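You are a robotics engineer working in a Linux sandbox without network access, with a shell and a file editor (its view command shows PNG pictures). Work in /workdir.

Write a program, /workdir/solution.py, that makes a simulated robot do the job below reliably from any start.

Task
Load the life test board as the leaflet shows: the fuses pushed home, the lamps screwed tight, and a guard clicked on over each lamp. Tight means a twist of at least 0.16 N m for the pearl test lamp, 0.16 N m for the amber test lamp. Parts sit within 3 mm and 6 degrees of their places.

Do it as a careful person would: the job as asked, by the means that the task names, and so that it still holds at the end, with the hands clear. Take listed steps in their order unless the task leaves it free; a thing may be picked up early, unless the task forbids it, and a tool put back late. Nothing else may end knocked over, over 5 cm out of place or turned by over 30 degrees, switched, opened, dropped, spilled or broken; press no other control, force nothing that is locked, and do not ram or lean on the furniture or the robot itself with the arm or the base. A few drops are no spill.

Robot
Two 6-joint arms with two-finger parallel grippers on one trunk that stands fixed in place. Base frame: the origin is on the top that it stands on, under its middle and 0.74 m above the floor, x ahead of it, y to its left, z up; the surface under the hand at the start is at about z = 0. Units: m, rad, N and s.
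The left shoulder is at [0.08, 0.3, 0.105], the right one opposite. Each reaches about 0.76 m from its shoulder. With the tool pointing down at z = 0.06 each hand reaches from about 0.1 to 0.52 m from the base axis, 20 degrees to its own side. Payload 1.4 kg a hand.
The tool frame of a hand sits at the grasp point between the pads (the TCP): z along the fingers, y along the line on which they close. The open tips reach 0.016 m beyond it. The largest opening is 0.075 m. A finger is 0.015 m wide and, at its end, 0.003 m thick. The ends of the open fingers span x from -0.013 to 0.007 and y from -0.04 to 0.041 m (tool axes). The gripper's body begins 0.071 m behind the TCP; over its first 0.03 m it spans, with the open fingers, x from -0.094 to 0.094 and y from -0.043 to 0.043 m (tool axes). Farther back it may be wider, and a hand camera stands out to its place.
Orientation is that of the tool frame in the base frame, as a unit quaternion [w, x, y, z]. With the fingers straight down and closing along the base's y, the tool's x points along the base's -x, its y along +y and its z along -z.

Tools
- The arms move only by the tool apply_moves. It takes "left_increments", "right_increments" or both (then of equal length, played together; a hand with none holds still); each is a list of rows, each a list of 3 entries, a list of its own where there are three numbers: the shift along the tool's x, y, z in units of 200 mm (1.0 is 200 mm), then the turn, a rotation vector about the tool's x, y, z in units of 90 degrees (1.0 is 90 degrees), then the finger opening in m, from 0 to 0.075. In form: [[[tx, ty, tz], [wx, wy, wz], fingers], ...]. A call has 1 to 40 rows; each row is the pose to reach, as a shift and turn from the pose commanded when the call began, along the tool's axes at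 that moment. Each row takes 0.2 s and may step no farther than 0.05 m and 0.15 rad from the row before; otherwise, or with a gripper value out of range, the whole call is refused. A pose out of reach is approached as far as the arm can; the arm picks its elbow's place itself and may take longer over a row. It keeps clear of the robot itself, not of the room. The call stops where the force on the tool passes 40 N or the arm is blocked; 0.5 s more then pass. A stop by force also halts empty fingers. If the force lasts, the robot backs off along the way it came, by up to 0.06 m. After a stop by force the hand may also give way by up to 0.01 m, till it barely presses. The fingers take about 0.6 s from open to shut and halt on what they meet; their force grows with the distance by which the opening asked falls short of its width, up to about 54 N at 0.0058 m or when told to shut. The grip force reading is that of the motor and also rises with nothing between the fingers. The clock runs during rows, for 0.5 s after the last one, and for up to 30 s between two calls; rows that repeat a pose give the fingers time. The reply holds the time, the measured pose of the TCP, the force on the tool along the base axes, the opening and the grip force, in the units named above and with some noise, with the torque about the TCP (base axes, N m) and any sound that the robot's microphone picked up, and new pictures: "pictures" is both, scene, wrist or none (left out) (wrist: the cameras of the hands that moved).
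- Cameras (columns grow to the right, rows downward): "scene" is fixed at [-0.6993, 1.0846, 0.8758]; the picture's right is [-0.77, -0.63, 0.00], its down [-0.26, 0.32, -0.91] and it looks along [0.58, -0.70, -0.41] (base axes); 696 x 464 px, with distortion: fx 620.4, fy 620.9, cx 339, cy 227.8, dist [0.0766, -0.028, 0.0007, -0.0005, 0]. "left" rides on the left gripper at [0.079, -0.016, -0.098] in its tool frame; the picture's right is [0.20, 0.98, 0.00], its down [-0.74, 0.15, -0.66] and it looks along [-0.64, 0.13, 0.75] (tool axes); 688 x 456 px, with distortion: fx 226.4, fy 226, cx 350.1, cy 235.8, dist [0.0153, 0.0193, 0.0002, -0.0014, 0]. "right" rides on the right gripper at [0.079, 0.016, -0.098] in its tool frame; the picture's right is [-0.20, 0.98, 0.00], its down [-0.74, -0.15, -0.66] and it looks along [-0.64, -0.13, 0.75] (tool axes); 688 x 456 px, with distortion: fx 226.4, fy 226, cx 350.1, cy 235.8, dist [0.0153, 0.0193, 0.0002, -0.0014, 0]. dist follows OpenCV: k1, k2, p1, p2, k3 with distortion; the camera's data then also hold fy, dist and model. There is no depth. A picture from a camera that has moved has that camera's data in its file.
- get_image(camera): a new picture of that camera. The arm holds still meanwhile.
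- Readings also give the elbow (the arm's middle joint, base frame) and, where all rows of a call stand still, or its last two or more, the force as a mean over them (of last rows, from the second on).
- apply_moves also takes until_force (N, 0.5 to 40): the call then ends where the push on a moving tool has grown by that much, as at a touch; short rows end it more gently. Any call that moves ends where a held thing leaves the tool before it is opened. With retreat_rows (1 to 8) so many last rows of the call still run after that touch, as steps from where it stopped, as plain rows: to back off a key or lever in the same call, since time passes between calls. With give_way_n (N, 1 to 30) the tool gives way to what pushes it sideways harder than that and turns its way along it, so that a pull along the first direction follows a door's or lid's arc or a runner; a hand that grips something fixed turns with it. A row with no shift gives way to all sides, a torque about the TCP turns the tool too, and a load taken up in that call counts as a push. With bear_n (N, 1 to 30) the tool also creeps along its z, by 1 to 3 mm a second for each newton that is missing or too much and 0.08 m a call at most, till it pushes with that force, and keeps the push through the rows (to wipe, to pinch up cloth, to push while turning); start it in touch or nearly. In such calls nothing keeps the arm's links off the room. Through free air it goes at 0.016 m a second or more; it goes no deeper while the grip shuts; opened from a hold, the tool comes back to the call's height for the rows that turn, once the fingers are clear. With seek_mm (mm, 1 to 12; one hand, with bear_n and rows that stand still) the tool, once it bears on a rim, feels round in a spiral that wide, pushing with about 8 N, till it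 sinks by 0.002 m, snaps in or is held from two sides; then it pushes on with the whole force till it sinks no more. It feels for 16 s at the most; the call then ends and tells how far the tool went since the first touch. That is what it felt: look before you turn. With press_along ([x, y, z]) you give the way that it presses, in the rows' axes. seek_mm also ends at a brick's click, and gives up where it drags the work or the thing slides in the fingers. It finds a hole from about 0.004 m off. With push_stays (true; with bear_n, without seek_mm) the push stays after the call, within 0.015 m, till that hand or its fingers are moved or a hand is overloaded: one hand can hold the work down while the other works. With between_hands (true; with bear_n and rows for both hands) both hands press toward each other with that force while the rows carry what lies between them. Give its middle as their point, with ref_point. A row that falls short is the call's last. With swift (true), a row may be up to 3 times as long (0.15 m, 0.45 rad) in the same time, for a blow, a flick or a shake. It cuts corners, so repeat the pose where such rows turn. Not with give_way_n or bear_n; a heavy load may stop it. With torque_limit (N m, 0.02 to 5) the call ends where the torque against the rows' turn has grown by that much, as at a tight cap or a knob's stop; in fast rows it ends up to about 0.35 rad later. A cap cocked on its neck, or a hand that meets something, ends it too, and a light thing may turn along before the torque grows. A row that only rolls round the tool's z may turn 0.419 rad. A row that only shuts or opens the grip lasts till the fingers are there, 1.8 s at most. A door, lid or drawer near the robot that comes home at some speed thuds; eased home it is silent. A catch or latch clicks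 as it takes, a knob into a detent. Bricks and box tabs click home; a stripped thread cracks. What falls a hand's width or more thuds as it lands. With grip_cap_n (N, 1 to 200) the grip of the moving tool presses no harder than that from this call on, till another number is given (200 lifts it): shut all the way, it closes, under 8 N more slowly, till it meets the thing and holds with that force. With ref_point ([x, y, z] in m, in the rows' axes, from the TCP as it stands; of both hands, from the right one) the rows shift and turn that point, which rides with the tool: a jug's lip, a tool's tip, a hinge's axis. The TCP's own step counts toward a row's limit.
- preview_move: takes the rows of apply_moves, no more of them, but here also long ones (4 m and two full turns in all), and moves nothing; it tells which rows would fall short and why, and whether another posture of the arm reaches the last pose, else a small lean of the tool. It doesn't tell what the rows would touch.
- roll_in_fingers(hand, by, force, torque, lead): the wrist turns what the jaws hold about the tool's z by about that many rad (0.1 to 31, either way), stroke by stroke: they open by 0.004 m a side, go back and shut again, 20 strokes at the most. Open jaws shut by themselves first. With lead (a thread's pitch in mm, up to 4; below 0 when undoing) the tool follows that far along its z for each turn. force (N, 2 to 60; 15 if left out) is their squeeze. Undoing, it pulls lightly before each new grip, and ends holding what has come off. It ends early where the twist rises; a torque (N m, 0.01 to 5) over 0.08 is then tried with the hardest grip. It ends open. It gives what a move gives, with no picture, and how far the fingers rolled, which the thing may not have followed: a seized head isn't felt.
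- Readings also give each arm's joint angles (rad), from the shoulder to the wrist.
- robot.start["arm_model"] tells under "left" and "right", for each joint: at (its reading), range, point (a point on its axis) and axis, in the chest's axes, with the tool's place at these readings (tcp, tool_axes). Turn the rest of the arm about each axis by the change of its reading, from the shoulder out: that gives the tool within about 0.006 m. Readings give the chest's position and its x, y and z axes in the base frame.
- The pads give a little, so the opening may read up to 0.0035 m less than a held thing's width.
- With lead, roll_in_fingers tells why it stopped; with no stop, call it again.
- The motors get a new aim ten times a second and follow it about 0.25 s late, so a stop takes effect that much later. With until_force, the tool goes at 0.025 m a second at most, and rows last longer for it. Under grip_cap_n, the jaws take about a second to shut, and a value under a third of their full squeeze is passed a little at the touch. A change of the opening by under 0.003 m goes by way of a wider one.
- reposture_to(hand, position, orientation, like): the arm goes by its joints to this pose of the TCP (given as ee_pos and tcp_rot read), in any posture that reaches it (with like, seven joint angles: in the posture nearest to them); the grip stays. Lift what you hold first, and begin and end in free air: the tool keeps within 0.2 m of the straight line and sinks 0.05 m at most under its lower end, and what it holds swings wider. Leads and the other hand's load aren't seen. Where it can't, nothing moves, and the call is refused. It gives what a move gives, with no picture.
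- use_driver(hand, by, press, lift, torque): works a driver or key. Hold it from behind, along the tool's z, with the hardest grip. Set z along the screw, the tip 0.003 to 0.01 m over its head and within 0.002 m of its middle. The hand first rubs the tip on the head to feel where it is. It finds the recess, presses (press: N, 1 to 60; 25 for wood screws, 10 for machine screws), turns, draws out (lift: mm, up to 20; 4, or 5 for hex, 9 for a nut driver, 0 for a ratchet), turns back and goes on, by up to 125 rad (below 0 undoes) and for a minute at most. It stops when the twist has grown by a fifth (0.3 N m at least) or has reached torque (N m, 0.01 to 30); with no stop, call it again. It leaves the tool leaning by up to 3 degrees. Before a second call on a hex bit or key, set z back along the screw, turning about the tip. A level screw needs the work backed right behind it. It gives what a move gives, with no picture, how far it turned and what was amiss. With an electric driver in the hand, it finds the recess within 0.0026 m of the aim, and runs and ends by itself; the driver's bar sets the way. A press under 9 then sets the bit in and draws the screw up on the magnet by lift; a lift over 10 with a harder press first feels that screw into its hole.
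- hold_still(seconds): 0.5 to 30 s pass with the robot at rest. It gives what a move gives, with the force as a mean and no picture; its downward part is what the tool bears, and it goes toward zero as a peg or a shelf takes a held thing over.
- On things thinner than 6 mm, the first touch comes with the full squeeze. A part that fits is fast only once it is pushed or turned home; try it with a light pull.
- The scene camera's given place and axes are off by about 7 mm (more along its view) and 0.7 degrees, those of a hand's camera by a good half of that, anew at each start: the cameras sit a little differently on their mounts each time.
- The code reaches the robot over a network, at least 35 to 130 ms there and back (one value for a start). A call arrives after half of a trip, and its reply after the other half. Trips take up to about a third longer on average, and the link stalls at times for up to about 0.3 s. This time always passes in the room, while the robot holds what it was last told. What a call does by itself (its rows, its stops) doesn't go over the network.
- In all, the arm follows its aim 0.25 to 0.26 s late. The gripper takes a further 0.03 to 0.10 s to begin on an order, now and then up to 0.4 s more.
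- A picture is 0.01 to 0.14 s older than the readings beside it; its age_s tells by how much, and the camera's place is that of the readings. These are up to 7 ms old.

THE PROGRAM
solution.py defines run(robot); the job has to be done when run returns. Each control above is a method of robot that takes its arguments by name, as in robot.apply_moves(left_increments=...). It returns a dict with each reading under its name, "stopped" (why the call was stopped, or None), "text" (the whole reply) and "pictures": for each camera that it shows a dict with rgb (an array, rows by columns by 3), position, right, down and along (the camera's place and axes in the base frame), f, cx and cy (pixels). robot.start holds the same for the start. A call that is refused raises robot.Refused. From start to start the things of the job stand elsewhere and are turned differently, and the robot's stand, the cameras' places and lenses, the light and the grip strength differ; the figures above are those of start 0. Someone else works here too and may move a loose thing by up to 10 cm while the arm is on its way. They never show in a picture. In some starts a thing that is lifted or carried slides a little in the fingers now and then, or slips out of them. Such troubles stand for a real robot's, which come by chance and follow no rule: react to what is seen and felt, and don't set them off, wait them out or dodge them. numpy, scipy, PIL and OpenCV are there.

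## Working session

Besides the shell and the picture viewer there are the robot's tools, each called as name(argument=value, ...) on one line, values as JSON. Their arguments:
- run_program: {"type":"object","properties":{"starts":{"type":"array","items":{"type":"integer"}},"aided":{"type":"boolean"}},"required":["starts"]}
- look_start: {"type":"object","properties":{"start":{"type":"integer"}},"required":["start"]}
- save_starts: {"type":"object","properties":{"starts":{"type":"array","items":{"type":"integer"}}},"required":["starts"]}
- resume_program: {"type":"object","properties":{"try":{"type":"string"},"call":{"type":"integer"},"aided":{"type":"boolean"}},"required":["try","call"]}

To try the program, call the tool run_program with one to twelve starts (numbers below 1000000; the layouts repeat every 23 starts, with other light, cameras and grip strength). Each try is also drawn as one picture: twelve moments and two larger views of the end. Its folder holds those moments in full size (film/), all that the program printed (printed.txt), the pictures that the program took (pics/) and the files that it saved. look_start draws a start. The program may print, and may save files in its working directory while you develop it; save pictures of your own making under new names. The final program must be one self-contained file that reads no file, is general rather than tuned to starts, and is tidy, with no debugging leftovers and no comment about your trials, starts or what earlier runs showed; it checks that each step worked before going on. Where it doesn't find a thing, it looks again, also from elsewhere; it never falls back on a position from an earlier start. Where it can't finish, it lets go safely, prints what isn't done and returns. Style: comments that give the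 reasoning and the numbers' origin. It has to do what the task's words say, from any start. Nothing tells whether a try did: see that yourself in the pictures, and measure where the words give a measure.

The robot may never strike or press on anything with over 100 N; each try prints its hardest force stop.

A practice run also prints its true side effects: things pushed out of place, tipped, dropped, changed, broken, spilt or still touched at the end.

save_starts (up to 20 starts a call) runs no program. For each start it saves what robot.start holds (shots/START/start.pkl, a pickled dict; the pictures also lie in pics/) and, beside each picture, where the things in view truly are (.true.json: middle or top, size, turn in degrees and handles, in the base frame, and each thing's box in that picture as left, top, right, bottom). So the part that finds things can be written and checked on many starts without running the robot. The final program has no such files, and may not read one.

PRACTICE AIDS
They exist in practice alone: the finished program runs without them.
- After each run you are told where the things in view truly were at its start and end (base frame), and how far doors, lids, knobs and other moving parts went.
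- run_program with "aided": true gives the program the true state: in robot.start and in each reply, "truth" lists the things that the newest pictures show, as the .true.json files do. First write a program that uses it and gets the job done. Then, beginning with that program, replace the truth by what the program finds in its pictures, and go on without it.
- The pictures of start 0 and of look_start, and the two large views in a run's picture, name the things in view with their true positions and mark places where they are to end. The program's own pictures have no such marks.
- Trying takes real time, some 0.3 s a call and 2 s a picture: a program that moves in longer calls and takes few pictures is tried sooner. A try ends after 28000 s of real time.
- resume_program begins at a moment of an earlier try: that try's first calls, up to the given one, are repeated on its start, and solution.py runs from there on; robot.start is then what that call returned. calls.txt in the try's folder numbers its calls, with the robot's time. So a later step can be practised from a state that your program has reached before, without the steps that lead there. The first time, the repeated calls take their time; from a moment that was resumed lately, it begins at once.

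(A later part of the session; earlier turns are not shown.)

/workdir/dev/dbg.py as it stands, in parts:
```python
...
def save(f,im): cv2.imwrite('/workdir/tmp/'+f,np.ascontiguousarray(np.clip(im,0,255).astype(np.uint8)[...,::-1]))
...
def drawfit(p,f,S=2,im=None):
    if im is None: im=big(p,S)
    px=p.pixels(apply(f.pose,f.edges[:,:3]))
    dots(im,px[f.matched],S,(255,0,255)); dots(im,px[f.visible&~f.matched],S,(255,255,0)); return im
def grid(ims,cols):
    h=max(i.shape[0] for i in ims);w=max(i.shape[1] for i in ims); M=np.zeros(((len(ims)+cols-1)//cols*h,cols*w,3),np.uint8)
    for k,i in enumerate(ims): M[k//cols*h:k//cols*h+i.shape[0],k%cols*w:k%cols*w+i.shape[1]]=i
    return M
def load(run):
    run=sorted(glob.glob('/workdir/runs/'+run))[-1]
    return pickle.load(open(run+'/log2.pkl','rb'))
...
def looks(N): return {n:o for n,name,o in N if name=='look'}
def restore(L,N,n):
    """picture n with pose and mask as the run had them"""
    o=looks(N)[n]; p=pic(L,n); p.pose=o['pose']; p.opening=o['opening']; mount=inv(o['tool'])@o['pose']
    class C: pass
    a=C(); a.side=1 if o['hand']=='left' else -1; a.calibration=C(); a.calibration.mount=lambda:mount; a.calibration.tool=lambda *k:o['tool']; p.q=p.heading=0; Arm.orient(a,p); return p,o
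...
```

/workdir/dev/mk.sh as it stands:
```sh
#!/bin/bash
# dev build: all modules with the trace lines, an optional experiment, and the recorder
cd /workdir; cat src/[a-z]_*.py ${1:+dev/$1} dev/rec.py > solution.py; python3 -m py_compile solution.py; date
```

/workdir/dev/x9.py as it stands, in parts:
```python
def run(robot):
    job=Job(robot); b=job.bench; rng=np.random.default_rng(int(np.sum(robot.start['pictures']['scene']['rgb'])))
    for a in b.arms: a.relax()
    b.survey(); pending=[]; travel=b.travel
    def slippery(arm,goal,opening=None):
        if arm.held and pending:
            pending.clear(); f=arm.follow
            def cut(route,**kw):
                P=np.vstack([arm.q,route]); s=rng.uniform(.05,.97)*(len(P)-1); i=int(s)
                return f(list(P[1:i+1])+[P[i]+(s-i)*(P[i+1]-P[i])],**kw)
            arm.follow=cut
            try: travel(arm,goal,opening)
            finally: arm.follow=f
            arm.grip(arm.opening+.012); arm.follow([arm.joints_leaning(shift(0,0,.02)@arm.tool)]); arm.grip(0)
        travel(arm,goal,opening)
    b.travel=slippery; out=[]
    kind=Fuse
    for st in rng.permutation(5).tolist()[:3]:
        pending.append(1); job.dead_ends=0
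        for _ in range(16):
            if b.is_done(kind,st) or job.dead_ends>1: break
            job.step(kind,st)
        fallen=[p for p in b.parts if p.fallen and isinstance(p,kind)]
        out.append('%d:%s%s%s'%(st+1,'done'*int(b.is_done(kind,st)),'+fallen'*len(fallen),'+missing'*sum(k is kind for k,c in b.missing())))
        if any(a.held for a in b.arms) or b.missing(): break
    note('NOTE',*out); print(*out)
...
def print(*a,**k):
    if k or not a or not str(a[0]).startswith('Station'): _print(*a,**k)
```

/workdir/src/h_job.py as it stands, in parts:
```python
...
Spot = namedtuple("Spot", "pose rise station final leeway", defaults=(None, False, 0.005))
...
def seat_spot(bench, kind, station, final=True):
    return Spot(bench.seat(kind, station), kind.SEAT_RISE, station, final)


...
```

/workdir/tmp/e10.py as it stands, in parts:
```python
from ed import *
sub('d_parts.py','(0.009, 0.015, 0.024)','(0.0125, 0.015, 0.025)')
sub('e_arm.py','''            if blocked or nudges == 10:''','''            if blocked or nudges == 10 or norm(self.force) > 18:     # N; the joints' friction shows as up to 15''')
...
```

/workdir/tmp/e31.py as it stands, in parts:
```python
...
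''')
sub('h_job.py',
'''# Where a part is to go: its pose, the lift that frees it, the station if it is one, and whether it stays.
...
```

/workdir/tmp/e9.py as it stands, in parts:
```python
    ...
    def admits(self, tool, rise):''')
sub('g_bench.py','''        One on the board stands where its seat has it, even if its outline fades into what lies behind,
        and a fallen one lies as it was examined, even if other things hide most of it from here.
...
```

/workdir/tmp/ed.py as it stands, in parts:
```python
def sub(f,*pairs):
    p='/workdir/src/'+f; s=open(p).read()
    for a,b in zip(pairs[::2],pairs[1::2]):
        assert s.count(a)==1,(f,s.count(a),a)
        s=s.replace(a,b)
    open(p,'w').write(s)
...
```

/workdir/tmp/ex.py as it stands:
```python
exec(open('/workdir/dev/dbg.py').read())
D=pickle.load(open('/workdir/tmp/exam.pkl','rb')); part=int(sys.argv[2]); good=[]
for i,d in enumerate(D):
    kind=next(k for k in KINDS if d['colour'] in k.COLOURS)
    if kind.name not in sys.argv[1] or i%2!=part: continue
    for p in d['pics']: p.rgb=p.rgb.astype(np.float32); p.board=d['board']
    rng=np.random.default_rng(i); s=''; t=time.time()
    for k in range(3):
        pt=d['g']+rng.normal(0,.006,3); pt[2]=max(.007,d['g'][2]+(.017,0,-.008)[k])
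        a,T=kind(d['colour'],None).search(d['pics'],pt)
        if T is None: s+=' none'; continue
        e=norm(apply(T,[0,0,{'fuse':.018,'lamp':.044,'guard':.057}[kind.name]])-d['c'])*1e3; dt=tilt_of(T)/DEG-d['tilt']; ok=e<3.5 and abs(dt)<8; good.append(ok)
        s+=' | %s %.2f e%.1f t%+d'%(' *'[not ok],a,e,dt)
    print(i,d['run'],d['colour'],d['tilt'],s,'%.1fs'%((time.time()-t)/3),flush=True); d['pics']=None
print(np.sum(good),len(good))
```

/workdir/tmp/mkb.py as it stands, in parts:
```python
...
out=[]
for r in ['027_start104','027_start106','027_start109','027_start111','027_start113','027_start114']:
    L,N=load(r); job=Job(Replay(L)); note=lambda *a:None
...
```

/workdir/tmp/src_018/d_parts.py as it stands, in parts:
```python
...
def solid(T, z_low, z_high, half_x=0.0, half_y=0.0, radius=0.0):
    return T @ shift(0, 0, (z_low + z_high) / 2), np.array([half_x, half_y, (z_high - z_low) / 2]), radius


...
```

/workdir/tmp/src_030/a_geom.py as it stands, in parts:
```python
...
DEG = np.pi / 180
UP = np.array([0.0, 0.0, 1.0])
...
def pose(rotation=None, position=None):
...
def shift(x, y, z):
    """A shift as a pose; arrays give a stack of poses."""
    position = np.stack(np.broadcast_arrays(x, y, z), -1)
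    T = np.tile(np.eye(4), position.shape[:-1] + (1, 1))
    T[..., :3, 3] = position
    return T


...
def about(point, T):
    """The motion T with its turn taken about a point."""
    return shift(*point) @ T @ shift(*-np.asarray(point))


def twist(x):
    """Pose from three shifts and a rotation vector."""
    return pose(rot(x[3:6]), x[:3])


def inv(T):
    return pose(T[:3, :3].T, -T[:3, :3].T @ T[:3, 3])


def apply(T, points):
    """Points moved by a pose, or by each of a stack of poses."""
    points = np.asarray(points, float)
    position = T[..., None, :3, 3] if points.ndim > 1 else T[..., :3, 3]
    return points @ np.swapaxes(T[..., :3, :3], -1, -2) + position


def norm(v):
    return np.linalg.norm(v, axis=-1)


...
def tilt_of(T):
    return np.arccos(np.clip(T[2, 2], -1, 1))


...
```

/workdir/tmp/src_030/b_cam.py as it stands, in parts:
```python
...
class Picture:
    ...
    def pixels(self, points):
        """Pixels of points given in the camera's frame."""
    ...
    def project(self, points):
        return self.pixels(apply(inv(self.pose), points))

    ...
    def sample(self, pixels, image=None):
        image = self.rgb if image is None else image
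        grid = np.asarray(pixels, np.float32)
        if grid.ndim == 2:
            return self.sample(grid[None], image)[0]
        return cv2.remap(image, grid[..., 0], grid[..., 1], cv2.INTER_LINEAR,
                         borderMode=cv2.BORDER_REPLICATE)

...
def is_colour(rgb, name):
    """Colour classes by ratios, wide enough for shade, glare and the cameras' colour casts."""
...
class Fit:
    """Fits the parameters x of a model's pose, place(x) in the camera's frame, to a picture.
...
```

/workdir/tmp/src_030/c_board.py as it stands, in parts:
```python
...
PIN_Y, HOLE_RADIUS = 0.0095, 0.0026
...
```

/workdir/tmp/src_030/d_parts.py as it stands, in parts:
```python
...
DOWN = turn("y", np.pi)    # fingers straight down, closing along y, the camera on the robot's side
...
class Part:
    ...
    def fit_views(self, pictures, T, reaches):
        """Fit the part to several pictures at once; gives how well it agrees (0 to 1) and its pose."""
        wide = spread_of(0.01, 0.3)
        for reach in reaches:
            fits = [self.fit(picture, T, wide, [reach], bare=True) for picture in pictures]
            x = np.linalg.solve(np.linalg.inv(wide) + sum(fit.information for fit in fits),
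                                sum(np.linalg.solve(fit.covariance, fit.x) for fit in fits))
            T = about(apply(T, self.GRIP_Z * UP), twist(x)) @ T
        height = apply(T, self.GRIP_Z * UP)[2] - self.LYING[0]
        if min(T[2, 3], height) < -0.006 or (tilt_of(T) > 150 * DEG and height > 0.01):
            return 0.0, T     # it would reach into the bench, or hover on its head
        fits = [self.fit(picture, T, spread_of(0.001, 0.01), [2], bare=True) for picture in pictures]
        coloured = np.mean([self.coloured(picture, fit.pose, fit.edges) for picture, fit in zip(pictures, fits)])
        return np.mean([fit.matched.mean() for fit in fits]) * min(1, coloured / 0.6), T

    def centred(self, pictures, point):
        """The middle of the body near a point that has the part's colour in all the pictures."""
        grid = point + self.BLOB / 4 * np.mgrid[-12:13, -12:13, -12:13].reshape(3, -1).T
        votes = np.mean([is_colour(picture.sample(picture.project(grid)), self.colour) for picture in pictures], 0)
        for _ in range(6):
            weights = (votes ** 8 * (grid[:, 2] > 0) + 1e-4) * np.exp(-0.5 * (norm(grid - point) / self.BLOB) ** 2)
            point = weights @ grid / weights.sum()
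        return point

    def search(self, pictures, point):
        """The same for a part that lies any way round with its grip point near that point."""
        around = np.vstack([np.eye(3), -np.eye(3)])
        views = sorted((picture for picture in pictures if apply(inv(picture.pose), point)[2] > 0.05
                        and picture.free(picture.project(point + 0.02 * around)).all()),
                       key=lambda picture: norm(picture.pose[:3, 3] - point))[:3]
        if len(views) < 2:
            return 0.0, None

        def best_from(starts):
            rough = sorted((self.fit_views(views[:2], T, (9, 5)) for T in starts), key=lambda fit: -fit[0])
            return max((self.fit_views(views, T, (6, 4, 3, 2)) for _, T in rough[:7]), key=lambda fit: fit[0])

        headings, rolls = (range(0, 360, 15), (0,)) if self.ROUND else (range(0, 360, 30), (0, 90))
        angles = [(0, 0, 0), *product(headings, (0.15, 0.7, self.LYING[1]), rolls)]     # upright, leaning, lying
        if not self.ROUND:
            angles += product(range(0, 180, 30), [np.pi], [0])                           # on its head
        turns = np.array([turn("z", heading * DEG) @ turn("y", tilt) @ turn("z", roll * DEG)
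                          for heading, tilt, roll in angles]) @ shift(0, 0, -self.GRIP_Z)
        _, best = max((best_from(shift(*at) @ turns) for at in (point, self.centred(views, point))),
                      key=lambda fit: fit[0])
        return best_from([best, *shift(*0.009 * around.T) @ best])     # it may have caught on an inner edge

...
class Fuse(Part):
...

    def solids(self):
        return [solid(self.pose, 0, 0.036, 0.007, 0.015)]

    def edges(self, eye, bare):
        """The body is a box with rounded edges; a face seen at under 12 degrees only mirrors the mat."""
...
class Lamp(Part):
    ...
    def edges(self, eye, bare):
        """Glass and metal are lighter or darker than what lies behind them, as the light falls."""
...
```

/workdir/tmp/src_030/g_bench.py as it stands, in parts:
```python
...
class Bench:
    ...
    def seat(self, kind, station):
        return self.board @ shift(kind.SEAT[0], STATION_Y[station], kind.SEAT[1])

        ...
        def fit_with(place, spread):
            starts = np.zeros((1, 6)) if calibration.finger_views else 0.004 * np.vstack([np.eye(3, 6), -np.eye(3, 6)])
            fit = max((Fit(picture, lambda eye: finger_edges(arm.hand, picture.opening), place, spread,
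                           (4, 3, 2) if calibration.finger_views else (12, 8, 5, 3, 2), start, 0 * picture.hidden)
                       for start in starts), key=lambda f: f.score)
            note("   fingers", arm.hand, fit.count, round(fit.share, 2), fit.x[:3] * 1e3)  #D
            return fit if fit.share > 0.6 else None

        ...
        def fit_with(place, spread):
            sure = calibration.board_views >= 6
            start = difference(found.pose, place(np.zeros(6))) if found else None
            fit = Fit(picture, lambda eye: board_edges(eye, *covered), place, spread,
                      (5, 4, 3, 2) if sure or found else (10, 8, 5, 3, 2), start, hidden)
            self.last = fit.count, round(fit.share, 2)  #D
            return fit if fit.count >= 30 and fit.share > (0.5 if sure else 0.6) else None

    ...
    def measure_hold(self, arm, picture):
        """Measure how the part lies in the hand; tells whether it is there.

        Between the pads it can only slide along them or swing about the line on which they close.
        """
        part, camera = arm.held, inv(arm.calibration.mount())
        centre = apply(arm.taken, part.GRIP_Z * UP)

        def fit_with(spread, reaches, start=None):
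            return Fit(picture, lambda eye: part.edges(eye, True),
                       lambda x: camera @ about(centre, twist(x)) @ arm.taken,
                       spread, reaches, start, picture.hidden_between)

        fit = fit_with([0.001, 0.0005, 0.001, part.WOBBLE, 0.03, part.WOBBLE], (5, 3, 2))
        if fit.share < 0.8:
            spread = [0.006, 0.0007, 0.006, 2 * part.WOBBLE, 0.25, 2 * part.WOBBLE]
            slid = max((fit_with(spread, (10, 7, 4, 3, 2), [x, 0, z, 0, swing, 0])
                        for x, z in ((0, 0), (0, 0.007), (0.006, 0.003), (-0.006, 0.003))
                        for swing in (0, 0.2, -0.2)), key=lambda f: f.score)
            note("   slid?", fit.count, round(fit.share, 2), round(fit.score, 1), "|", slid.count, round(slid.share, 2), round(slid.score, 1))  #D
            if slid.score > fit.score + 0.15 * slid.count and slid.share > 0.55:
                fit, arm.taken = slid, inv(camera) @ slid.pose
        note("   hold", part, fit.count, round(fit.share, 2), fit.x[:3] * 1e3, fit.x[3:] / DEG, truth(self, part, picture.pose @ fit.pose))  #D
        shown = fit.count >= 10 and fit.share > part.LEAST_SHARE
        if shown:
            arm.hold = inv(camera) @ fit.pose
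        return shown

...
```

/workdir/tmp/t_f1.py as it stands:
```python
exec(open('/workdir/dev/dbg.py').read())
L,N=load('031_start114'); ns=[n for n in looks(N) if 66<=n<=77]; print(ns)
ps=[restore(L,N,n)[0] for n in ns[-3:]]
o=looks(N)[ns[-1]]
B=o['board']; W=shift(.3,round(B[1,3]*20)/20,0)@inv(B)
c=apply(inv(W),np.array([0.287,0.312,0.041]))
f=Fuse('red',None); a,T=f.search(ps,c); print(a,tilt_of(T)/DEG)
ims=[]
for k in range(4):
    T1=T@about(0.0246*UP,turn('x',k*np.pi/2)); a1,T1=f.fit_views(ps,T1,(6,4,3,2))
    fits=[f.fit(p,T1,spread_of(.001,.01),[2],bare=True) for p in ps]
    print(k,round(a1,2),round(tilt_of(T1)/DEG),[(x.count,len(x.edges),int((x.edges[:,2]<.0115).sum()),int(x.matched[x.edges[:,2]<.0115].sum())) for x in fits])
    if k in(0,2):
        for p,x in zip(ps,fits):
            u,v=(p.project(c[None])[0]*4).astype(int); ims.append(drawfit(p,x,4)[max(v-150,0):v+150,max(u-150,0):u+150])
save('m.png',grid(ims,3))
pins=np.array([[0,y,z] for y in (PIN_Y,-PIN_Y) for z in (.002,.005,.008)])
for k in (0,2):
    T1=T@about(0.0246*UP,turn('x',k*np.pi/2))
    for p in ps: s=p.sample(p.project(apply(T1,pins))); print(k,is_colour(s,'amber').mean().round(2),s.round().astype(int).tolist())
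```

```bash
cd /workdir/tmp && cat > e32.py <<'EOF'
from ed import *
sub('d_parts.py',
'''        height = apply(T, self.GRIP_Z * UP)[2] - self.LYING[0]
        if min(T[2, 3], height) < -0.006 or (tilt_of(T) > 150 * DEG and height > 0.01):
            return 0.0, T     # it would reach into the bench, or hover on its head
''','''        T = self.right_way_round(pictures, T)
        if min(T[2, 3], apply(T, self.GRIP_Z * UP)[2] - self.LYING[0]) < -0.006:
            return 0.0, T     # it would reach into the bench
''',
'''    def centred(self''','''    def right_way_round(self, pictures, T):
        """Of the poses that give the same outline, the one that the pictures show."""
        return T

    def centred(self''',
'''        if not self.ROUND:
            angles += product(range(0, 180, 30), [np.pi], [0])                           # on its head
''','',
'''    def solids(self):
        return [solid(self.pose, 0, 0.036, 0.007, 0.015)]
''','''    def right_way_round(self, pictures, T):
        """Its body looks the same upside down; the brass of the pins tells."""
        pins, over = list(product([0], (PIN_Y, -PIN_Y), (0.002, 0.005, 0.008))), T @ about(0.0246 * UP, DOWN)
        brass = [np.mean([is_colour(picture.sample(picture.project(apply(way, pins))), "amber")
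                          for picture in pictures]) for way in (T, over)]
        return over if brass[1] > brass[0] + 0.3 else T

    def solids(self):
        return [solid(self.pose, 0, 0.036, 0.007, 0.015)]
''')
sub('g_bench.py',
'''        fit = fit_with([0.001, 0.0005, 0.001, part.WOBBLE, 0.03, part.WOBBLE], (5, 3, 2))
''','''        off, reaches = (0.003, (8, 5, 3, 2)) if part.fallen else (0.001, (5, 3, 2))
        fit = fit_with([off, 0.0005, off, part.WOBBLE, 0.03, part.WOBBLE], reaches)
''')
sub('h_job.py','''    return Spot(bench.seat(kind, station), kind.SEAT_RISE, station, final)
''','''    return Spot(bench.seat(kind, station), kind.SEAT_RISE, station, final, 0.005 if final else 0.008)
''')
EOF
python3 e32.py; OMP_NUM_THREADS=1 python3 t_f1.py | sed -n 2p; bash ex.sh fuse; cat > t_f2.py <<'EOF'
exec(open('/workdir/dev/dbg.py').read())
L,N=load('031_start92'); ims=[]
for n in (178,180,187):
    p,o=restore(L,N,n); part=Fuse('red',None); camera=inv(inv(o['tool'])@o['pose']); taken=looks(N)[178]['held'][2]; centre=apply(taken,part.GRIP_Z*UP)
    for off,sw,re in((.001,.03,(5,3,2)),(.003,.03,(8,5,3,2)),(.006,.25,(10,7,4,3,2))):
        f=Fit(p,lambda e:part.edges(e,True),lambda x:camera@about(centre,twist(x))@taken,[off,.0005,off,.006,sw,.006],re,None,p.hidden_between)
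        print(n,f.count,round(f.share,2),f.x[:3]*1e3,f.x[3:]/DEG)
        if n==178:
            u,v=(p.pixels(apply(camera,centre)[None])[0]*4).astype(int); ims.append(drawfit(p,f,4)[v-200:v+200,u-170:u+170])
save('m.png',grid(ims,3))
EOF
OMP_NUM_THREADS=1 python3 t_f2.py
```

```text
0.9029927760577916 141.31556017247965
0 020_start23 blue 90  |   1.00 e1.2 t+0 |   1.00 e1.2 t+0 |   1.00 e1.1 t+0 5.8s
3 021_start25 red 90  |   0.99 e0.6 t+0 |   0.99 e0.7 t+0 |   0.99 e0.6 t+0 7.7s
6 021_start26 red 90  |   0.99 e0.9 t+0 |   0.99 e0.9 t+0 |   0.99 e0.9 t+0 5.2s
7 021_start30 red 90  |   0.94 e0.9 t-1 |   0.94 e0.9 t-1 |   0.94 e0.9 t-1 7.1s
10 021_start31 red 90  |   0.94 e1.2 t-1 |   0.94 e1.2 t-1 |   0.94 e1.2 t-1 7.1s
13 021_start32 red 93  |   0.93 e0.8 t+0 |   0.93 e0.8 t+0 |   0.93 e0.8 t+0 7.3s
16 021_start33 red 0  |   0.80 e0.3 t+1 |   0.80 e0.3 t+1 |   0.80 e0.3 t+1 6.2s
17 021_start33 red 13  |   0.99 e0.7 t+1 | * 0.85 e22.8 t-12 | * 0.52 e11.8 t+0 5.6s
20 023_start25 red 90  |   0.96 e0.6 t+1 |   0.96 e0.6 t+1 |   0.96 e0.7 t+1 5.3s
23 023_start26 red 90  |   0.95 e0.9 t+0 |   0.94 e0.9 t+0 |   0.95 e0.9 t+0 5.7s
27 023_start30 red 180  |   0.87 e1.7 t+0 |   0.87 e1.7 t+0 |   0.87 e1.7 t+0 6.5s
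30 023_start31 red 90  |   0.98 e1.2 t+0 |   0.98 e1.2 t+0 |   0.98 e1.2 t+0 7.2s
33 023_start35 red 180  |   0.84 e1.7 t-2 |   0.84 e1.7 t-2 |   0.84 e1.7 t-2 6.2s
36 023_start36 red 90  |   0.83 e1.0 t-1 |   0.83 e1.0 t-1 |   0.83 e1.0 t-2 6.6s
39 023_start37 red 90  |   0.87 e1.1 t-3 |   0.82 e1.1 t+0 |   0.89 e1.1 t-3 6.0s
42 023_start38 red 90  |   0.93 e1.1 t-1 |   0.92 e1.2 t+0 |   0.92 e1.1 t+0 7.5s
42 42
45 024_start25 blue 0  |   0.83 e0.6 t+0 |   0.82 e0.6 t+0 |   0.81 e0.6 t+0 7.5s
48 51
51 024_start26 red 0  |   0.99 e0.9 t+0 |   0.99 e0.9 t+0 |   0.99 e0.9 t+0 7.5s
52 024_start31 blue 0  |   0.96 e0.9 t+0 |   0.95 e1.0 t+0 |   0.95 e1.0 t+0 8.0s
53 024_start35 blue 0  |   0.96 e0.2 t+2 |   0.96 e0.2 t+2 |   0.97 e0.2 t+2 7.4s
54 024_start36 red 0  |   0.98 e0.7 t+0 |   0.97 e0.7 t+0 |   0.96 e0.7 t+0 6.2s
55 024_start37 red 0  |   0.91 e0.6 t+0 |   0.91 e0.6 t+0 |   0.91 e0.6 t+0 7.6s
61 024_start6 blue 0  |   0.87 e0.3 t+1 |   0.93 e0.6 t+3 |   0.87 e0.3 t+0 7.1s
63 028_start104 red 90  |   0.95 e0.8 t-1 |   0.95 e0.8 t-1 |   0.95 e0.8 t+0 4.6s
64 028_start106 red 73  |   0.83 e1.0 t-2 |   0.83 e1.0 t-2 |   0.83 e1.0 t-2 5.4s
65 028_start106 red 90  |   0.80 e0.8 t+1 |   0.81 e0.6 t+1 |   0.81 e0.6 t+1 6.1s
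66 028_start109 red 180  |   0.80 e1.5 t-1 |   0.80 e1.5 t-1 |   0.80 e1.5 t-1 5.8s
67 028_start113 red 180  |   0.65 e1.5 t-2 |   0.64 e1.5 t-2 |   0.65 e1.5 t-2 5.7s
68 028_start114 red 90  |   0.89 e0.4 t+0 |   0.91 e0.4 t+0 |   0.92 e0.5 t+0 6.2s
69 028_start92 red 90  |   0.85 e1.4 t-2 |   0.90 e2.3 t-7 | * 0.88 e2.4 t-8 5.5s
70 028_start95 red 90  |   0.83 e0.8 t+0 |   0.83 e0.8 t+0 |   0.83 e0.8 t+0 6.0s
178 16 0.48 [-1.1332  0.4032 -0.2092] [-0.0004  0.1376  0.0121]
178 23 0.7 [-3.0183  0.1091  3.1841] [-0.0072 -0.4176 -0.0089]
178 23 0.7 [-3.8807 -0.2801  3.8575] [ 0.0424 -9.1434 -0.0441]
180 18 0.55 [-1.0376  0.6443 -0.1227] [-0.0141 -0.013   0.0309]
180 22 0.67 [-0.806   0.1999  2.8026] [ 0.0132 -0.0348 -0.0069]
180 19 0.58 [-2.4421  0.1797  1.8108] [-0.0052 -3.4103  0.0008]
187 16 0.48 [-1.0684  0.6036 -0.0026] [-0.0048  0.0062  0.01  ]
187 17 0.52 [-2.0446  0.3156  1.6716] [-0.0071 -0.139   0.0058]
187 18 0.55 [-5.0473 -0.2606  7.2421] [ 0.0419  0.7835 -0.0498]
```

View /workdir/tmp/m.png

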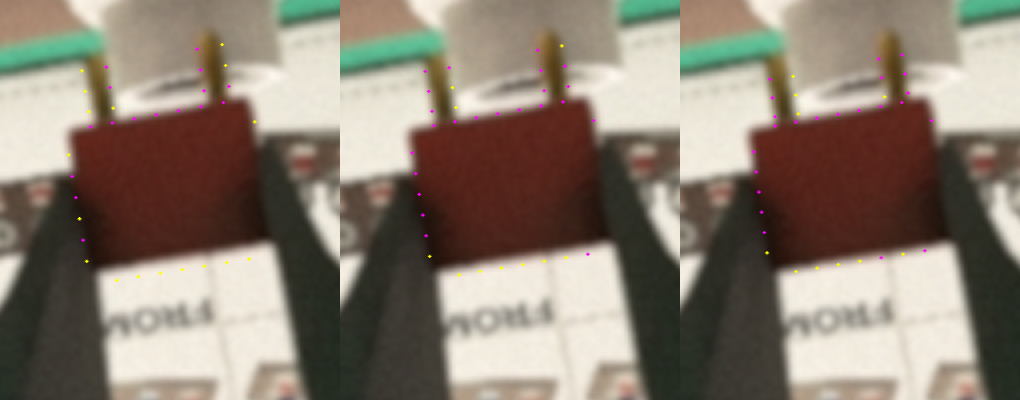

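```bash
cd /workdir/tmp && cat > e33.py <<'EOF'
from ed import *
sub('g_bench.py',
'''        off, reaches = (0.003, (8, 5, 3, 2)) if part.fallen else (0.001, (5, 3, 2))
        fit = fit_with([off, 0.0005, off, part.WOBBLE, 0.03, part.WOBBLE], reaches)
''','''        fit = fit_with([0.001, 0.0005, 0.001, part.WOBBLE, 0.03, part.WOBBLE], (5, 3, 2))
''',
'''            spread = [0.006, 0.0007, 0.006, 2 * part.WOBBLE, 0.25, 2 * part.WOBBLE]
''','''            # A fuse that was picked off the bench faces the camera, so that its swing does not show.
            most = 0.02 if part.fallen and not part.ROUND else 0.2
            spread = [0.006, 0.0007, 0.006, 2 * part.WOBBLE, 1.25 * most, 2 * part.WOBBLE]
''','for swing in (0, 0.2, -0.2))','for swing in (0, most, -most))')
EOF
python3 e33.py; grep -n "REDDISH =\|BLUISH\|ANY_STEP" ../src/b_cam.py; sed -n '/^def find_edges/,/^class/p' ../src/b_cam.py; sed "s#^exec.*#exec(open('/workdir/dev/dbg.py').read().replace('/workdir/src/','/workdir/tmp/src_030/'))#; s/i%2!=part/i not in (17,69)/" ex.py > ex_old.py; OMP_NUM_THREADS=1 python3 ex_old.py fuse 0
```

```text
8:REDDISH = np.array([1.0, -1.0, 0.0])
9:BLUISH = np.array([0.0, -1.0, 1.0])
10:ANY_STEP = np.zeros(3)     # for shiny metal, which may be lighter or darker than its background
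def find_edges(picture, edges, T, reach, hidden):
    """Search across each model edge (T: model to camera) for the step in colour that it makes.

    Gives which points are in view, which of them were found, where, and the edges' normals.
    """
    points = apply(T, edges[:, :3])
    at = picture.pixels(points)
    along = unit(picture.pixels(points + 1e-4 * edges[:, 3:6] @ T[:3, :3].T) - at)
    out = picture.pixels(points + 1e-4 * edges[:, 6:9] @ T[:3, :3].T) - at
    normal = np.c_[along[:, 1], -along[:, 0]]
    normal *= np.sign((normal * out).sum(1))[:, None]
    steps = np.arange(-reach - 2, reach + 2.01, 0.5)
    line = at[:, None] + steps[None, :, None] * normal[:, None]
    profile = sum(picture.sample(line + k * along[:, None]) for k in (-0.8, 0, 0.8)) / 3
    slope, colour = -2 * gaussian_filter1d(profile, 1.4, axis=1, order=1), edges[:, None, 9:12]
    fall = np.where(colour.any(2), (slope * colour).sum(2), np.abs(slope).mean(2))
    inner = fall[:, 1:-1]
    peak = (inner >= fall[:, :-2]) & (inner > fall[:, 2:]) & (np.abs(steps[1:-1]) <= reach)
    # Steps under 3 grey levels a pixel are grain; of the others, near and strong ones win.
    score = np.sqrt(np.where(peak & (inner > 3), inner, 0)) * np.exp(-0.5 * (steps[1:-1] / reach) ** 2)
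    i, j = np.arange(len(edges)), score.argmax(1) + 1
    a, b, c = fall[i, j - 1], fall[i, j], fall[i, j + 1]
    offset = steps[j] + np.clip(0.25 * (a - c) / np.minimum(a - 2 * b + c, -1e-6), -0.5, 0.5)
    visible = (points[:, 2] > 0.02) & picture.free(at, hidden)
    return visible, visible & (score.max(1) > 0), at + offset[:, None] * normal, normal


class Fit:
17 021_start33 red 13  |   0.99 e0.7 t+1 | * 0.85 e22.8 t-12 | * 0.52 e11.8 t+0 5.6s
69 028_start92 red 90  |   0.85 e1.4 t-2 |   0.90 e2.3 t-7 | * 0.88 e2.4 t-8 5.2s
3 6
```

```bash
cd /workdir/tmp && cat > t_f3.py <<'EOF'
exec(open('/workdir/dev/dbg.py').read())
R0,B0=REDDISH.copy(),BLUISH.copy(); res={}
for run in ['031_start92','031_start113','031_start109','030_start106','030_start113','030_start92','027_start104','027_start105','027_start110','027_start112','026_start97','026_start99']:
    L,N=load(run); lk=looks(N)
    for n,o in lk.items():
        if not(o['held'] and o['held'][0]=='fuse'): continue
        p,o=restore(L,N,n); part=Fuse(o['held'][1],None); camera=inv(inv(o['tool'])@o['pose']); taken=o['held'][2]; centre=apply(taken,part.GRIP_Z*UP)
        tilt=np.arccos(-taken[2,2])/DEG; W=shift(.3,round(o['board'][1,3]*20)/20,0)@inv(o['board'])
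        tr=[t for t in L[n][2].get('truth') or [] if t['name'].endswith('fuse')]
        for d in (0,.1,.2):
            REDDISH,BLUISH=R0-d,B0-d
            f=Fit(p,lambda e:part.edges(e,True),lambda x:camera@about(centre,twist(x))@taken,[.002,.0005,.002,.006,.02,.006],(8,5,3,2),None,p.hidden_between)
            c=apply(W@p.pose@f.pose,[0,0,.018]); e=min([norm((c-t['centre'])[:2]) for t in tr],default=np.nan)*1e3
            res.setdefault(('slant' if tilt>35 else 'plain',d),[]).append((f.share,e,*f.x[:3]*1e3))
    del L
for k,v in sorted(res.items()):
    v=np.array(v); print(k,len(v),'share',v[:,0].mean().round(2),np.percentile(v[:,0],10).round(2),'err',np.nanpercentile(v[:,1],[50,75,90]).round(1),'x',v[:,2:].mean(0).round(2),v[:,2:].std(0).round(2))
EOF
OMP_NUM_THREADS=1 python3 t_f3.py
```

```text
('plain', 0) 76 share 0.98 0.95 err [0.6 0.8 0.9] x [-0.39 -0.02  0.53] [0.41 0.13 0.51]
('plain', 0.1) 76 share 0.94 0.85 err [0.6 0.7 0.9] x [-0.31  0.    0.41] [0.38 0.14 0.52]
('plain', 0.2) 76 share 0.9 0.79 err [0.6 0.8 1. ] x [-0.29  0.01  0.37] [0.38 0.14 0.52]
('slant', 0) 94 share 0.81 0.66 err [2.2 3.4 6.5] x [-0.11 -0.04  0.03] [0.59 0.17 0.8 ]
('slant', 0.1) 94 share 0.83 0.68 err [2.5 3.7 5.6] x [ 0.02  0.03 -0.08] [0.61 0.17 0.9 ]
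('slant', 0.2) 94 share 0.8 0.6 err [2.6 3.7 5.6] x [ 0.08  0.05 -0.16] [0.66 0.17 0.97]
```

```bash
cd /workdir && sed -i 's/range(16)/range(26)/' dev/x9.py && dev/mk.sh x9.py
```

```text
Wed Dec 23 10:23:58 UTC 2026
```

run_program(starts=[114,113,92,95,104,98], aided=true)

```text
start 114: the program ran to its end; ended at 746 s after 384 calls; force stops 0; side effects: none; picture: runs/032_start114/film.png
truly, at the start (base frame, m): red fuse middle [0.195, 0.171, 0.023], turned -95.0 degrees; blue fuse middle [0.188, 0.076, 0.023], turned -95.0 degrees; red fuse middle [0.192, 0.123, 0.023], turned -95.0 degrees; red fuse middle [0.184, 0.028, 0.023], turned -95.0 degrees; blue fuse middle [0.199, 0.219, 0.023], turned -95.0 degrees; pearl test lamp middle [0.274, -0.226, 0.049], turned -72.0 degrees; pearl test lamp middle [0.333, -0.167, 0.049], turned -72.0 degrees; pearl test lamp middle [0.203, -0.25, 0.049], turned -72.0 degrees; amber test lamp middle [0.25, -0.154, 0.049], turned -72.0 degrees; wire guard middle [0.116, 0.476, 0.057], turned -108.0 degrees; wire guard middle [0.188, 0.352, 0.057], turned -99.0 degrees; wire guard middle [0.277, 0.54, 0.057], turned -53.0 degrees; wire guard middle [0.297, 0.437, 0.057], turned -111.0 degrees; wire guard middle [0.398, 0.491, 0.057], turned -88.0 degrees; leaflet middle [0.57, 0.201, 0.133], turned -81.0 degrees; lamp holding block middle [0.262, -0.19, 0.012], turned -72.0 degrees
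truly, at the end (base frame, m): red fuse middle [0.17, 0.305, 0.007], turned -84.0 degrees; blue fuse middle [0.264, -0.01, 0.042], turned 90.0 degrees; red fuse middle [0.264, 0.31, 0.042], turned -90.0 degrees; red fuse middle [0.264, 0.15, 0.042], turned 90.0 degrees; blue fuse middle [0.199, 0.219, 0.023], turned -95.0 degrees; pearl test lamp middle [0.274, -0.226, 0.049], turned -72.0 degrees; amber test lamp middle [0.179, -0.178, 0.049], turned -72.0 degrees; pearl test lamp middle [0.203, -0.25, 0.049], turned -72.0 degrees; amber test lamp middle [0.25, -0.154, 0.049], turned -72.0 degrees; wire guard middle [0.116, 0.476, 0.057], turned -108.0 degrees; wire guard middle [0.188, 0.352, 0.057], turned -99.0 degrees; wire guard middle [0.277, 0.54, 0.057], turned -53.0 degrees; wire guard middle [0.297, 0.437, 0.057], turned -111.0 degrees; wire guard middle [0.398, 0.491, 0.057], turned -88.0 degrees; fuse holding strip middle [0.191, 0.124, 0.009], turned -95.0 degrees; leaflet middle [0.57, 0.201, 0.133], turned -81.0 degrees
1:done+fallen 5:done+fallen 3:done+fallen

start 113: the program ran to its end; ended at 722 s after 411 calls; force stops 0; side effects: none; picture: runs/032_start113/film.png
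truly, at the start (base frame, m): red fuse middle [0.189, 0.24, 0.023], turned -100.0 degrees; blue fuse middle [0.172, 0.146, 0.023], turned -100.0 degrees; red fuse middle [0.181, 0.193, 0.023], turned -100.0 degrees; red fuse middle [0.164, 0.098, 0.023], turned -100.0 degrees; blue fuse middle [0.198, 0.287, 0.023], turned -100.0 degrees; pearl test lamp middle [0.239, -0.216, 0.049], turned -101.0 degrees; amber test lamp middle [0.18, -0.127, 0.049], turned -101.0 degrees; pearl test lamp middle [0.32, -0.193, 0.049], turned -101.0 degrees; pearl test lamp middle [0.166, -0.202, 0.049], turned -101.0 degrees; amber test lamp middle [0.254, -0.141, 0.049], turned -101.0 degrees; wire guard middle [0.099, 0.442, 0.057], turned -63.0 degrees; wire guard middle [0.33, 0.56, 0.057], turned -101.0 degrees; wire guard middle [0.302, 0.437, 0.057], turned -82.0 degrees; wire guard middle [0.396, 0.422, 0.057], turned -74.0 degrees; leaflet middle [0.572, 0.206, 0.133], turned -90.0 degrees; lamp holding block middle [0.247, -0.179, 0.012], turned -101.0 degrees
truly, at the end (base frame, m): red fuse middle [0.264, 0.15, 0.042], turned 90.0 degrees; blue fuse middle [0.173, 0.145, 0.023], turned -101.0 degrees; red fuse middle [0.264, 0.31, 0.042], turned -90.0 degrees; red fuse middle [0.254, 0.07, 0.043], turned 90.0 degrees; blue fuse middle [0.2, 0.286, 0.023], turned -101.0 degrees; pearl test lamp middle [0.239, -0.216, 0.049], turned -101.0 degrees; amber test lamp middle [0.18, -0.127, 0.049], turned -101.0 degrees; pearl test lamp middle [0.32, -0.193, 0.049], turned -101.0 degrees; pearl test lamp middle [0.166, -0.202, 0.049], turned -101.0 degrees; amber test lamp middle [0.254, -0.141, 0.049], turned -101.0 degrees; wire guard middle [0.099, 0.442, 0.057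], turned -63.0 degrees; wire guard middle [0.212, 0.471, 0.057], turned -114.0 degrees; wire guard middle [0.33, 0.56, 0.057], turned -101.0 degrees; wire guard middle [0.302, 0.437, 0.057], turned -82.0 degrees; wire guard middle [0.396, 0.422, 0.057], turned -74.0 degrees; fuse holding strip middle [0.182, 0.192, 0.009], turned -101.0 degrees
4:done 1:done 3:done

start 92: the program ran to its end; ended at 680 s after 345 calls; force stops 0; side effects: none; picture: runs/032_start92/film.png
truly, at the start (base frame, m): red fuse middle [0.187, -0.103, 0.023], turned -86.0 degrees; blue fuse middle [0.193, -0.199, 0.023], turned -86.0 degrees; red fuse middle [0.19, -0.151, 0.023], turned -86.0 degrees; red fuse middle [0.197, -0.247, 0.023], turned -86.0 degrees; blue fuse middle [0.184, -0.056, 0.023], turned -86.0 degrees; pearl test lamp middle [0.395, -0.558, 0.049], turned -78.0 degrees; amber test lamp middle [0.306, -0.499, 0.049], turned -78.0 degrees; pearl test lamp middle [0.461, -0.505, 0.049], turned -78.0 degrees; pearl test lamp middle [0.322, -0.573, 0.049], turned -78.0 degrees; amber test lamp middle [0.379, -0.483, 0.049], turned -78.0 degrees; wire guard middle [0.113, 0.084, 0.057], turned -99.0 degrees; wire guard middle [0.208, 0.101, 0.057], turned -67.0 degrees; wire guard middle [0.21, 0.205, 0.057], turned -88.0 degrees; wire guard middle [0.414, 0.091, 0.057], turned -108.0 degrees; small parts crate middle [0.62, 0.28, 0.045], turned -91.0 degrees; lamp holding block middle [0.387, -0.521, 0.012], turned -78.0 degrees
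truly, at the end (base frame, m): red fuse middle [0.264, -0.04, 0.042], turned -90.0 degrees; blue fuse middle [0.264, -0.12, 0.042], turned 90.0 degrees; red fuse middle [0.016, -0.599, 0.007], turned 89.0 degrees; red fuse middle [0.197, -0.247, 0.023], turned -86.0 degrees; blue fuse middle [0.184, -0.055, 0.023], turned -86.0 degrees; pearl test lamp middle [0.395, -0.558, 0.049], turned -78.0 degrees; amber test lamp middle [0.306, -0.499, 0.049], turned -78.0 degrees; pearl test lamp middle [0.461, -0.505, 0.049], turned -78.0 degrees; pearl test lamp middle [0.322, -0.573, 0.049], turned -78.0 degrees; amber test lamp middle [0.379, -0.483, 0.049], turned -78.0 degrees; wire guard middle [0.113, 0.084, 0.057], turned -99.0 degrees; wire guard middle [0.208, 0.101, 0.057], turned -67.0 degrees; wire guard middle [0.21, 0.205, 0.057], turned -88.0 degrees; wire guard middle [0.298, 0.085, 0.057], turned -107.0 degrees; wire guard middle [0.414, 0.091, 0.057], turned -108.0 degrees; fuse holding strip middle [0.19, -0.151, 0.009], turned -86.0 degrees
2:done 1:done+missing

start 95: the program ran to its end; ended at 864 s after 420 calls; force stops 0; side effects: lt fuse1 is still touched; picture: runs/032_start95/film.png
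truly, at the start (base frame, m): red fuse middle [0.15, -0.074, 0.023], turned -74.0 degrees; blue fuse middle [0.176, -0.166, 0.023], turned -74.0 degrees; red fuse middle [0.163, -0.12, 0.023], turned -74.0 degrees; red fuse middle [0.189, -0.213, 0.023], turned -74.0 degrees; blue fuse middle [0.137, -0.028, 0.023], turned -74.0 degrees; pearl test lamp middle [0.395, -0.582, 0.049], turned -56.0 degrees; amber test lamp middle [0.29, -0.562, 0.049], turned -56.0 degrees; pearl test lamp middle [0.435, -0.508, 0.049], turned -56.0 degrees; pearl test lamp middle [0.333, -0.624, 0.049], turned -56.0 degrees; amber test lamp middle [0.352, -0.519, 0.049], turned -56.0 degrees; wire guard middle [0.115, 0.094, 0.057], turned -82.0 degrees; wire guard middle [0.225, 0.055, 0.057], turned -89.0 degrees; wire guard middle [0.227, 0.202, 0.057], turned -65.0 degrees; wire guard middle [0.428, 0.018, 0.057], turned -94.0 degrees; wire guard middle [0.417, 0.108, 0.057], turned -81.0 degrees; small parts crate middle [0.62, 0.28, 0.045], turned -91.0 degrees
truly, at the end (base frame, m): red fuse middle [0.264, -0.04, 0.042], turned -90.0 degrees; blue fuse middle [0.165, -0.555, 0.028], turned 131.0 degrees; red fuse middle [0.163, -0.12, 0.023], turned -74.0 degrees; red fuse middle [0.189, -0.212, 0.023], turned -74.0 degrees; blue fuse middle [0.138, -0.027, 0.023], turned -74.0 degrees; amber test lamp middle [0.29, -0.562, 0.049], turned -56.0 degrees; pearl test lamp middle [0.435, -0.508, 0.049], turned -56.0 degrees; pearl test lamp middle [0.333, -0.624, 0.049], turned -56.0 degrees; amber test lamp middle [0.352, -0.519, 0.049], turned -56.0 degrees; wire guard middle [0.115, 0.094, 0.057], turned -82.0 degrees; wire guard middle [0.225, 0.055, 0.057], turned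 -89.0 degrees; wire guard middle [0.227, 0.202, 0.057], turned -65.0 degrees; wire guard middle [0.428, 0.018, 0.057], turned -94.0 degrees; wire guard middle [0.417, 0.108, 0.057], turned -81.0 degrees; lamp holding block middle [0.373, -0.551, 0.012], turned -56.0 degrees; fuse holding strip middle [0.163, -0.12, 0.009], turned -74.0 degrees
1:done 5:+fallen

start 104: the program ran to its end; ended at 429 s after 227 calls; force stops 0; side effects: none; picture: runs/032_start104/film.png
truly, at the start (base frame, m): blue fuse middle [0.187, -0.153, 0.023], turned -80.0 degrees; red fuse middle [0.179, -0.106, 0.023], turned -80.0 degrees; red fuse middle [0.196, -0.2, 0.023], turned -80.0 degrees; pearl test lamp middle [0.248, -0.559, 0.049], turned -114.0 degrees; amber test lamp middle [0.211, -0.459, 0.049], turned -114.0 degrees; pearl test lamp middle [0.332, -0.555, 0.049], turned -114.0 degrees; pearl test lamp middle [0.18, -0.529, 0.049], turned -114.0 degrees; amber test lamp middle [0.279, -0.49, 0.049], turned -114.0 degrees; wire guard middle [0.133, 0.086, 0.057], turned -85.0 degrees; wire guard middle [0.22, 0.1, 0.057], turned -87.0 degrees; wire guard middle [0.293, 0.191, 0.057], turned -99.0 degrees; wire guard middle [0.3, 0.089, 0.057], turned -87.0 degrees; wire guard middle [0.381, 0.095, 0.057], turned -81.0 degrees; small parts crate middle [0.62, 0.28, 0.045], turned -91.0 degrees; leaflet middle [0.555, -0.075, 0.133], turned -89.0 degrees; lamp holding block middle [0.264, -0.525, 0.012], turned -114.0 degrees
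truly, at the end (base frame, m): red fuse middle [0.248, 0.031, 0.007], turned 84.0 degrees; blue fuse middle [0.187, -0.153, 0.023], turned -80.0 degrees; red fuse middle [0.264, -0.04, 0.042], turned -90.0 degrees; red fuse middle [0.264, -0.2, 0.042], turned -90.0 degrees; blue fuse middle [0.162, -0.011, 0.023], turned -80.0 degrees; pearl test lamp middle [0.248, -0.559, 0.049], turned -114.0 degrees; amber test lamp middle [0.211, -0.459, 0.049], turned -114.0 degrees; pearl test lamp middle [0.332, -0.555, 0.049], turned -114.0 degrees; pearl test lamp middle [0.18, -0.529, 0.049], turned -114.0 degrees; amber test lamp middle [0.279, -0.49, 0.049], turned -114.0 degrees; wire guard middle [0.133, 0.086, 0.057], turned -85.0 degrees; wire guard middle [0.22, 0.1, 0.057], turned -87.0 degrees; wire guard middle [0.293, 0.191, 0.057], turned -99.0 degrees; wire guard middle [0.3, 0.089, 0.057], turned -87.0 degrees; wire guard middle [0.381, 0.095, 0.057], turned -81.0 degrees; fuse holding strip middle [0.179, -0.106, 0.009], turned -80.0 degrees
1:done+fallen 3:done+fallen 4:+fallen

start 98: the program ran to its end; ended at 1134 s after 623 calls; force stops 0; side effects: none; picture: runs/032_start98/film.png
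truly, at the start (base frame, m): red fuse middle [0.166, 0.115, 0.023], turned -91.0 degrees; blue fuse middle [0.164, 0.019, 0.023], turned -91.0 degrees; red fuse middle [0.165, 0.067, 0.023], turned -91.0 degrees; red fuse middle [0.163, -0.029, 0.023], turned -91.0 degrees; blue fuse middle [0.167, 0.163, 0.023], turned -91.0 degrees; pearl test lamp middle [0.268, -0.243, 0.049], turned -76.0 degrees; amber test lamp middle [0.177, -0.187, 0.049], turned -76.0 degrees; pearl test lamp middle [0.332, -0.188, 0.049], turned -76.0 degrees; pearl test lamp middle [0.195, -0.261, 0.049], turned -76.0 degrees; amber test lamp middle [0.25, -0.169, 0.049], turned -76.0 degrees; wire guard middle [0.111, 0.441, 0.057], turned -65.0 degrees; wire guard middle [0.175, 0.334, 0.057], turned -78.0 degrees; wire guard middle [0.281, 0.532, 0.057], turned -68.0 degrees; wire guard middle [0.295, 0.42, 0.057], turned -111.0 degrees; wire guard middle [0.433, 0.491, 0.057], turned -108.0 degrees; lamp holding block middle [0.259, -0.206, 0.012], turned -76.0 degrees
truly, at the end (base frame, m): red fuse middle [0.264, 0.15, 0.042], turned 90.0 degrees; blue fuse middle [0.264, -0.01, 0.042], turned -90.0 degrees; red fuse middle [0.165, 0.067, 0.023], turned -91.0 degrees; red fuse middle [0.264, 0.07, 0.042], turned 90.0 degrees; blue fuse middle [0.167, 0.163, 0.023], turned -91.0 degrees; pearl test lamp middle [0.268, -0.243, 0.049], turned -76.0 degrees; amber test lamp middle [0.177, -0.187, 0.049], turned -76.0 degrees; pearl test lamp middle [0.332, -0.188, 0.049], turned -76.0 degrees; pearl test lamp middle [0.195, -0.261, 0.049], turned -76.0 degrees; amber test lamp middle [0.25, -0.169, 0.049], turned -76.0 degrees; wire guard middle [0.111, 0.441, 0.057], turned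 -65.0 degrees; wire guard middle [0.175, 0.334, 0.057], turned -78.0 degrees; wire guard middle [0.281, 0.532, 0.057], turned -68.0 degrees; wire guard middle [0.295, 0.42, 0.057], turned -111.0 degrees; wire guard middle [0.433, 0.491, 0.057], turned -108.0 degrees; fuse holding strip middle [0.165, 0.067, 0.009], turned -91.0 degrees
3:done 5:done 4:done
```

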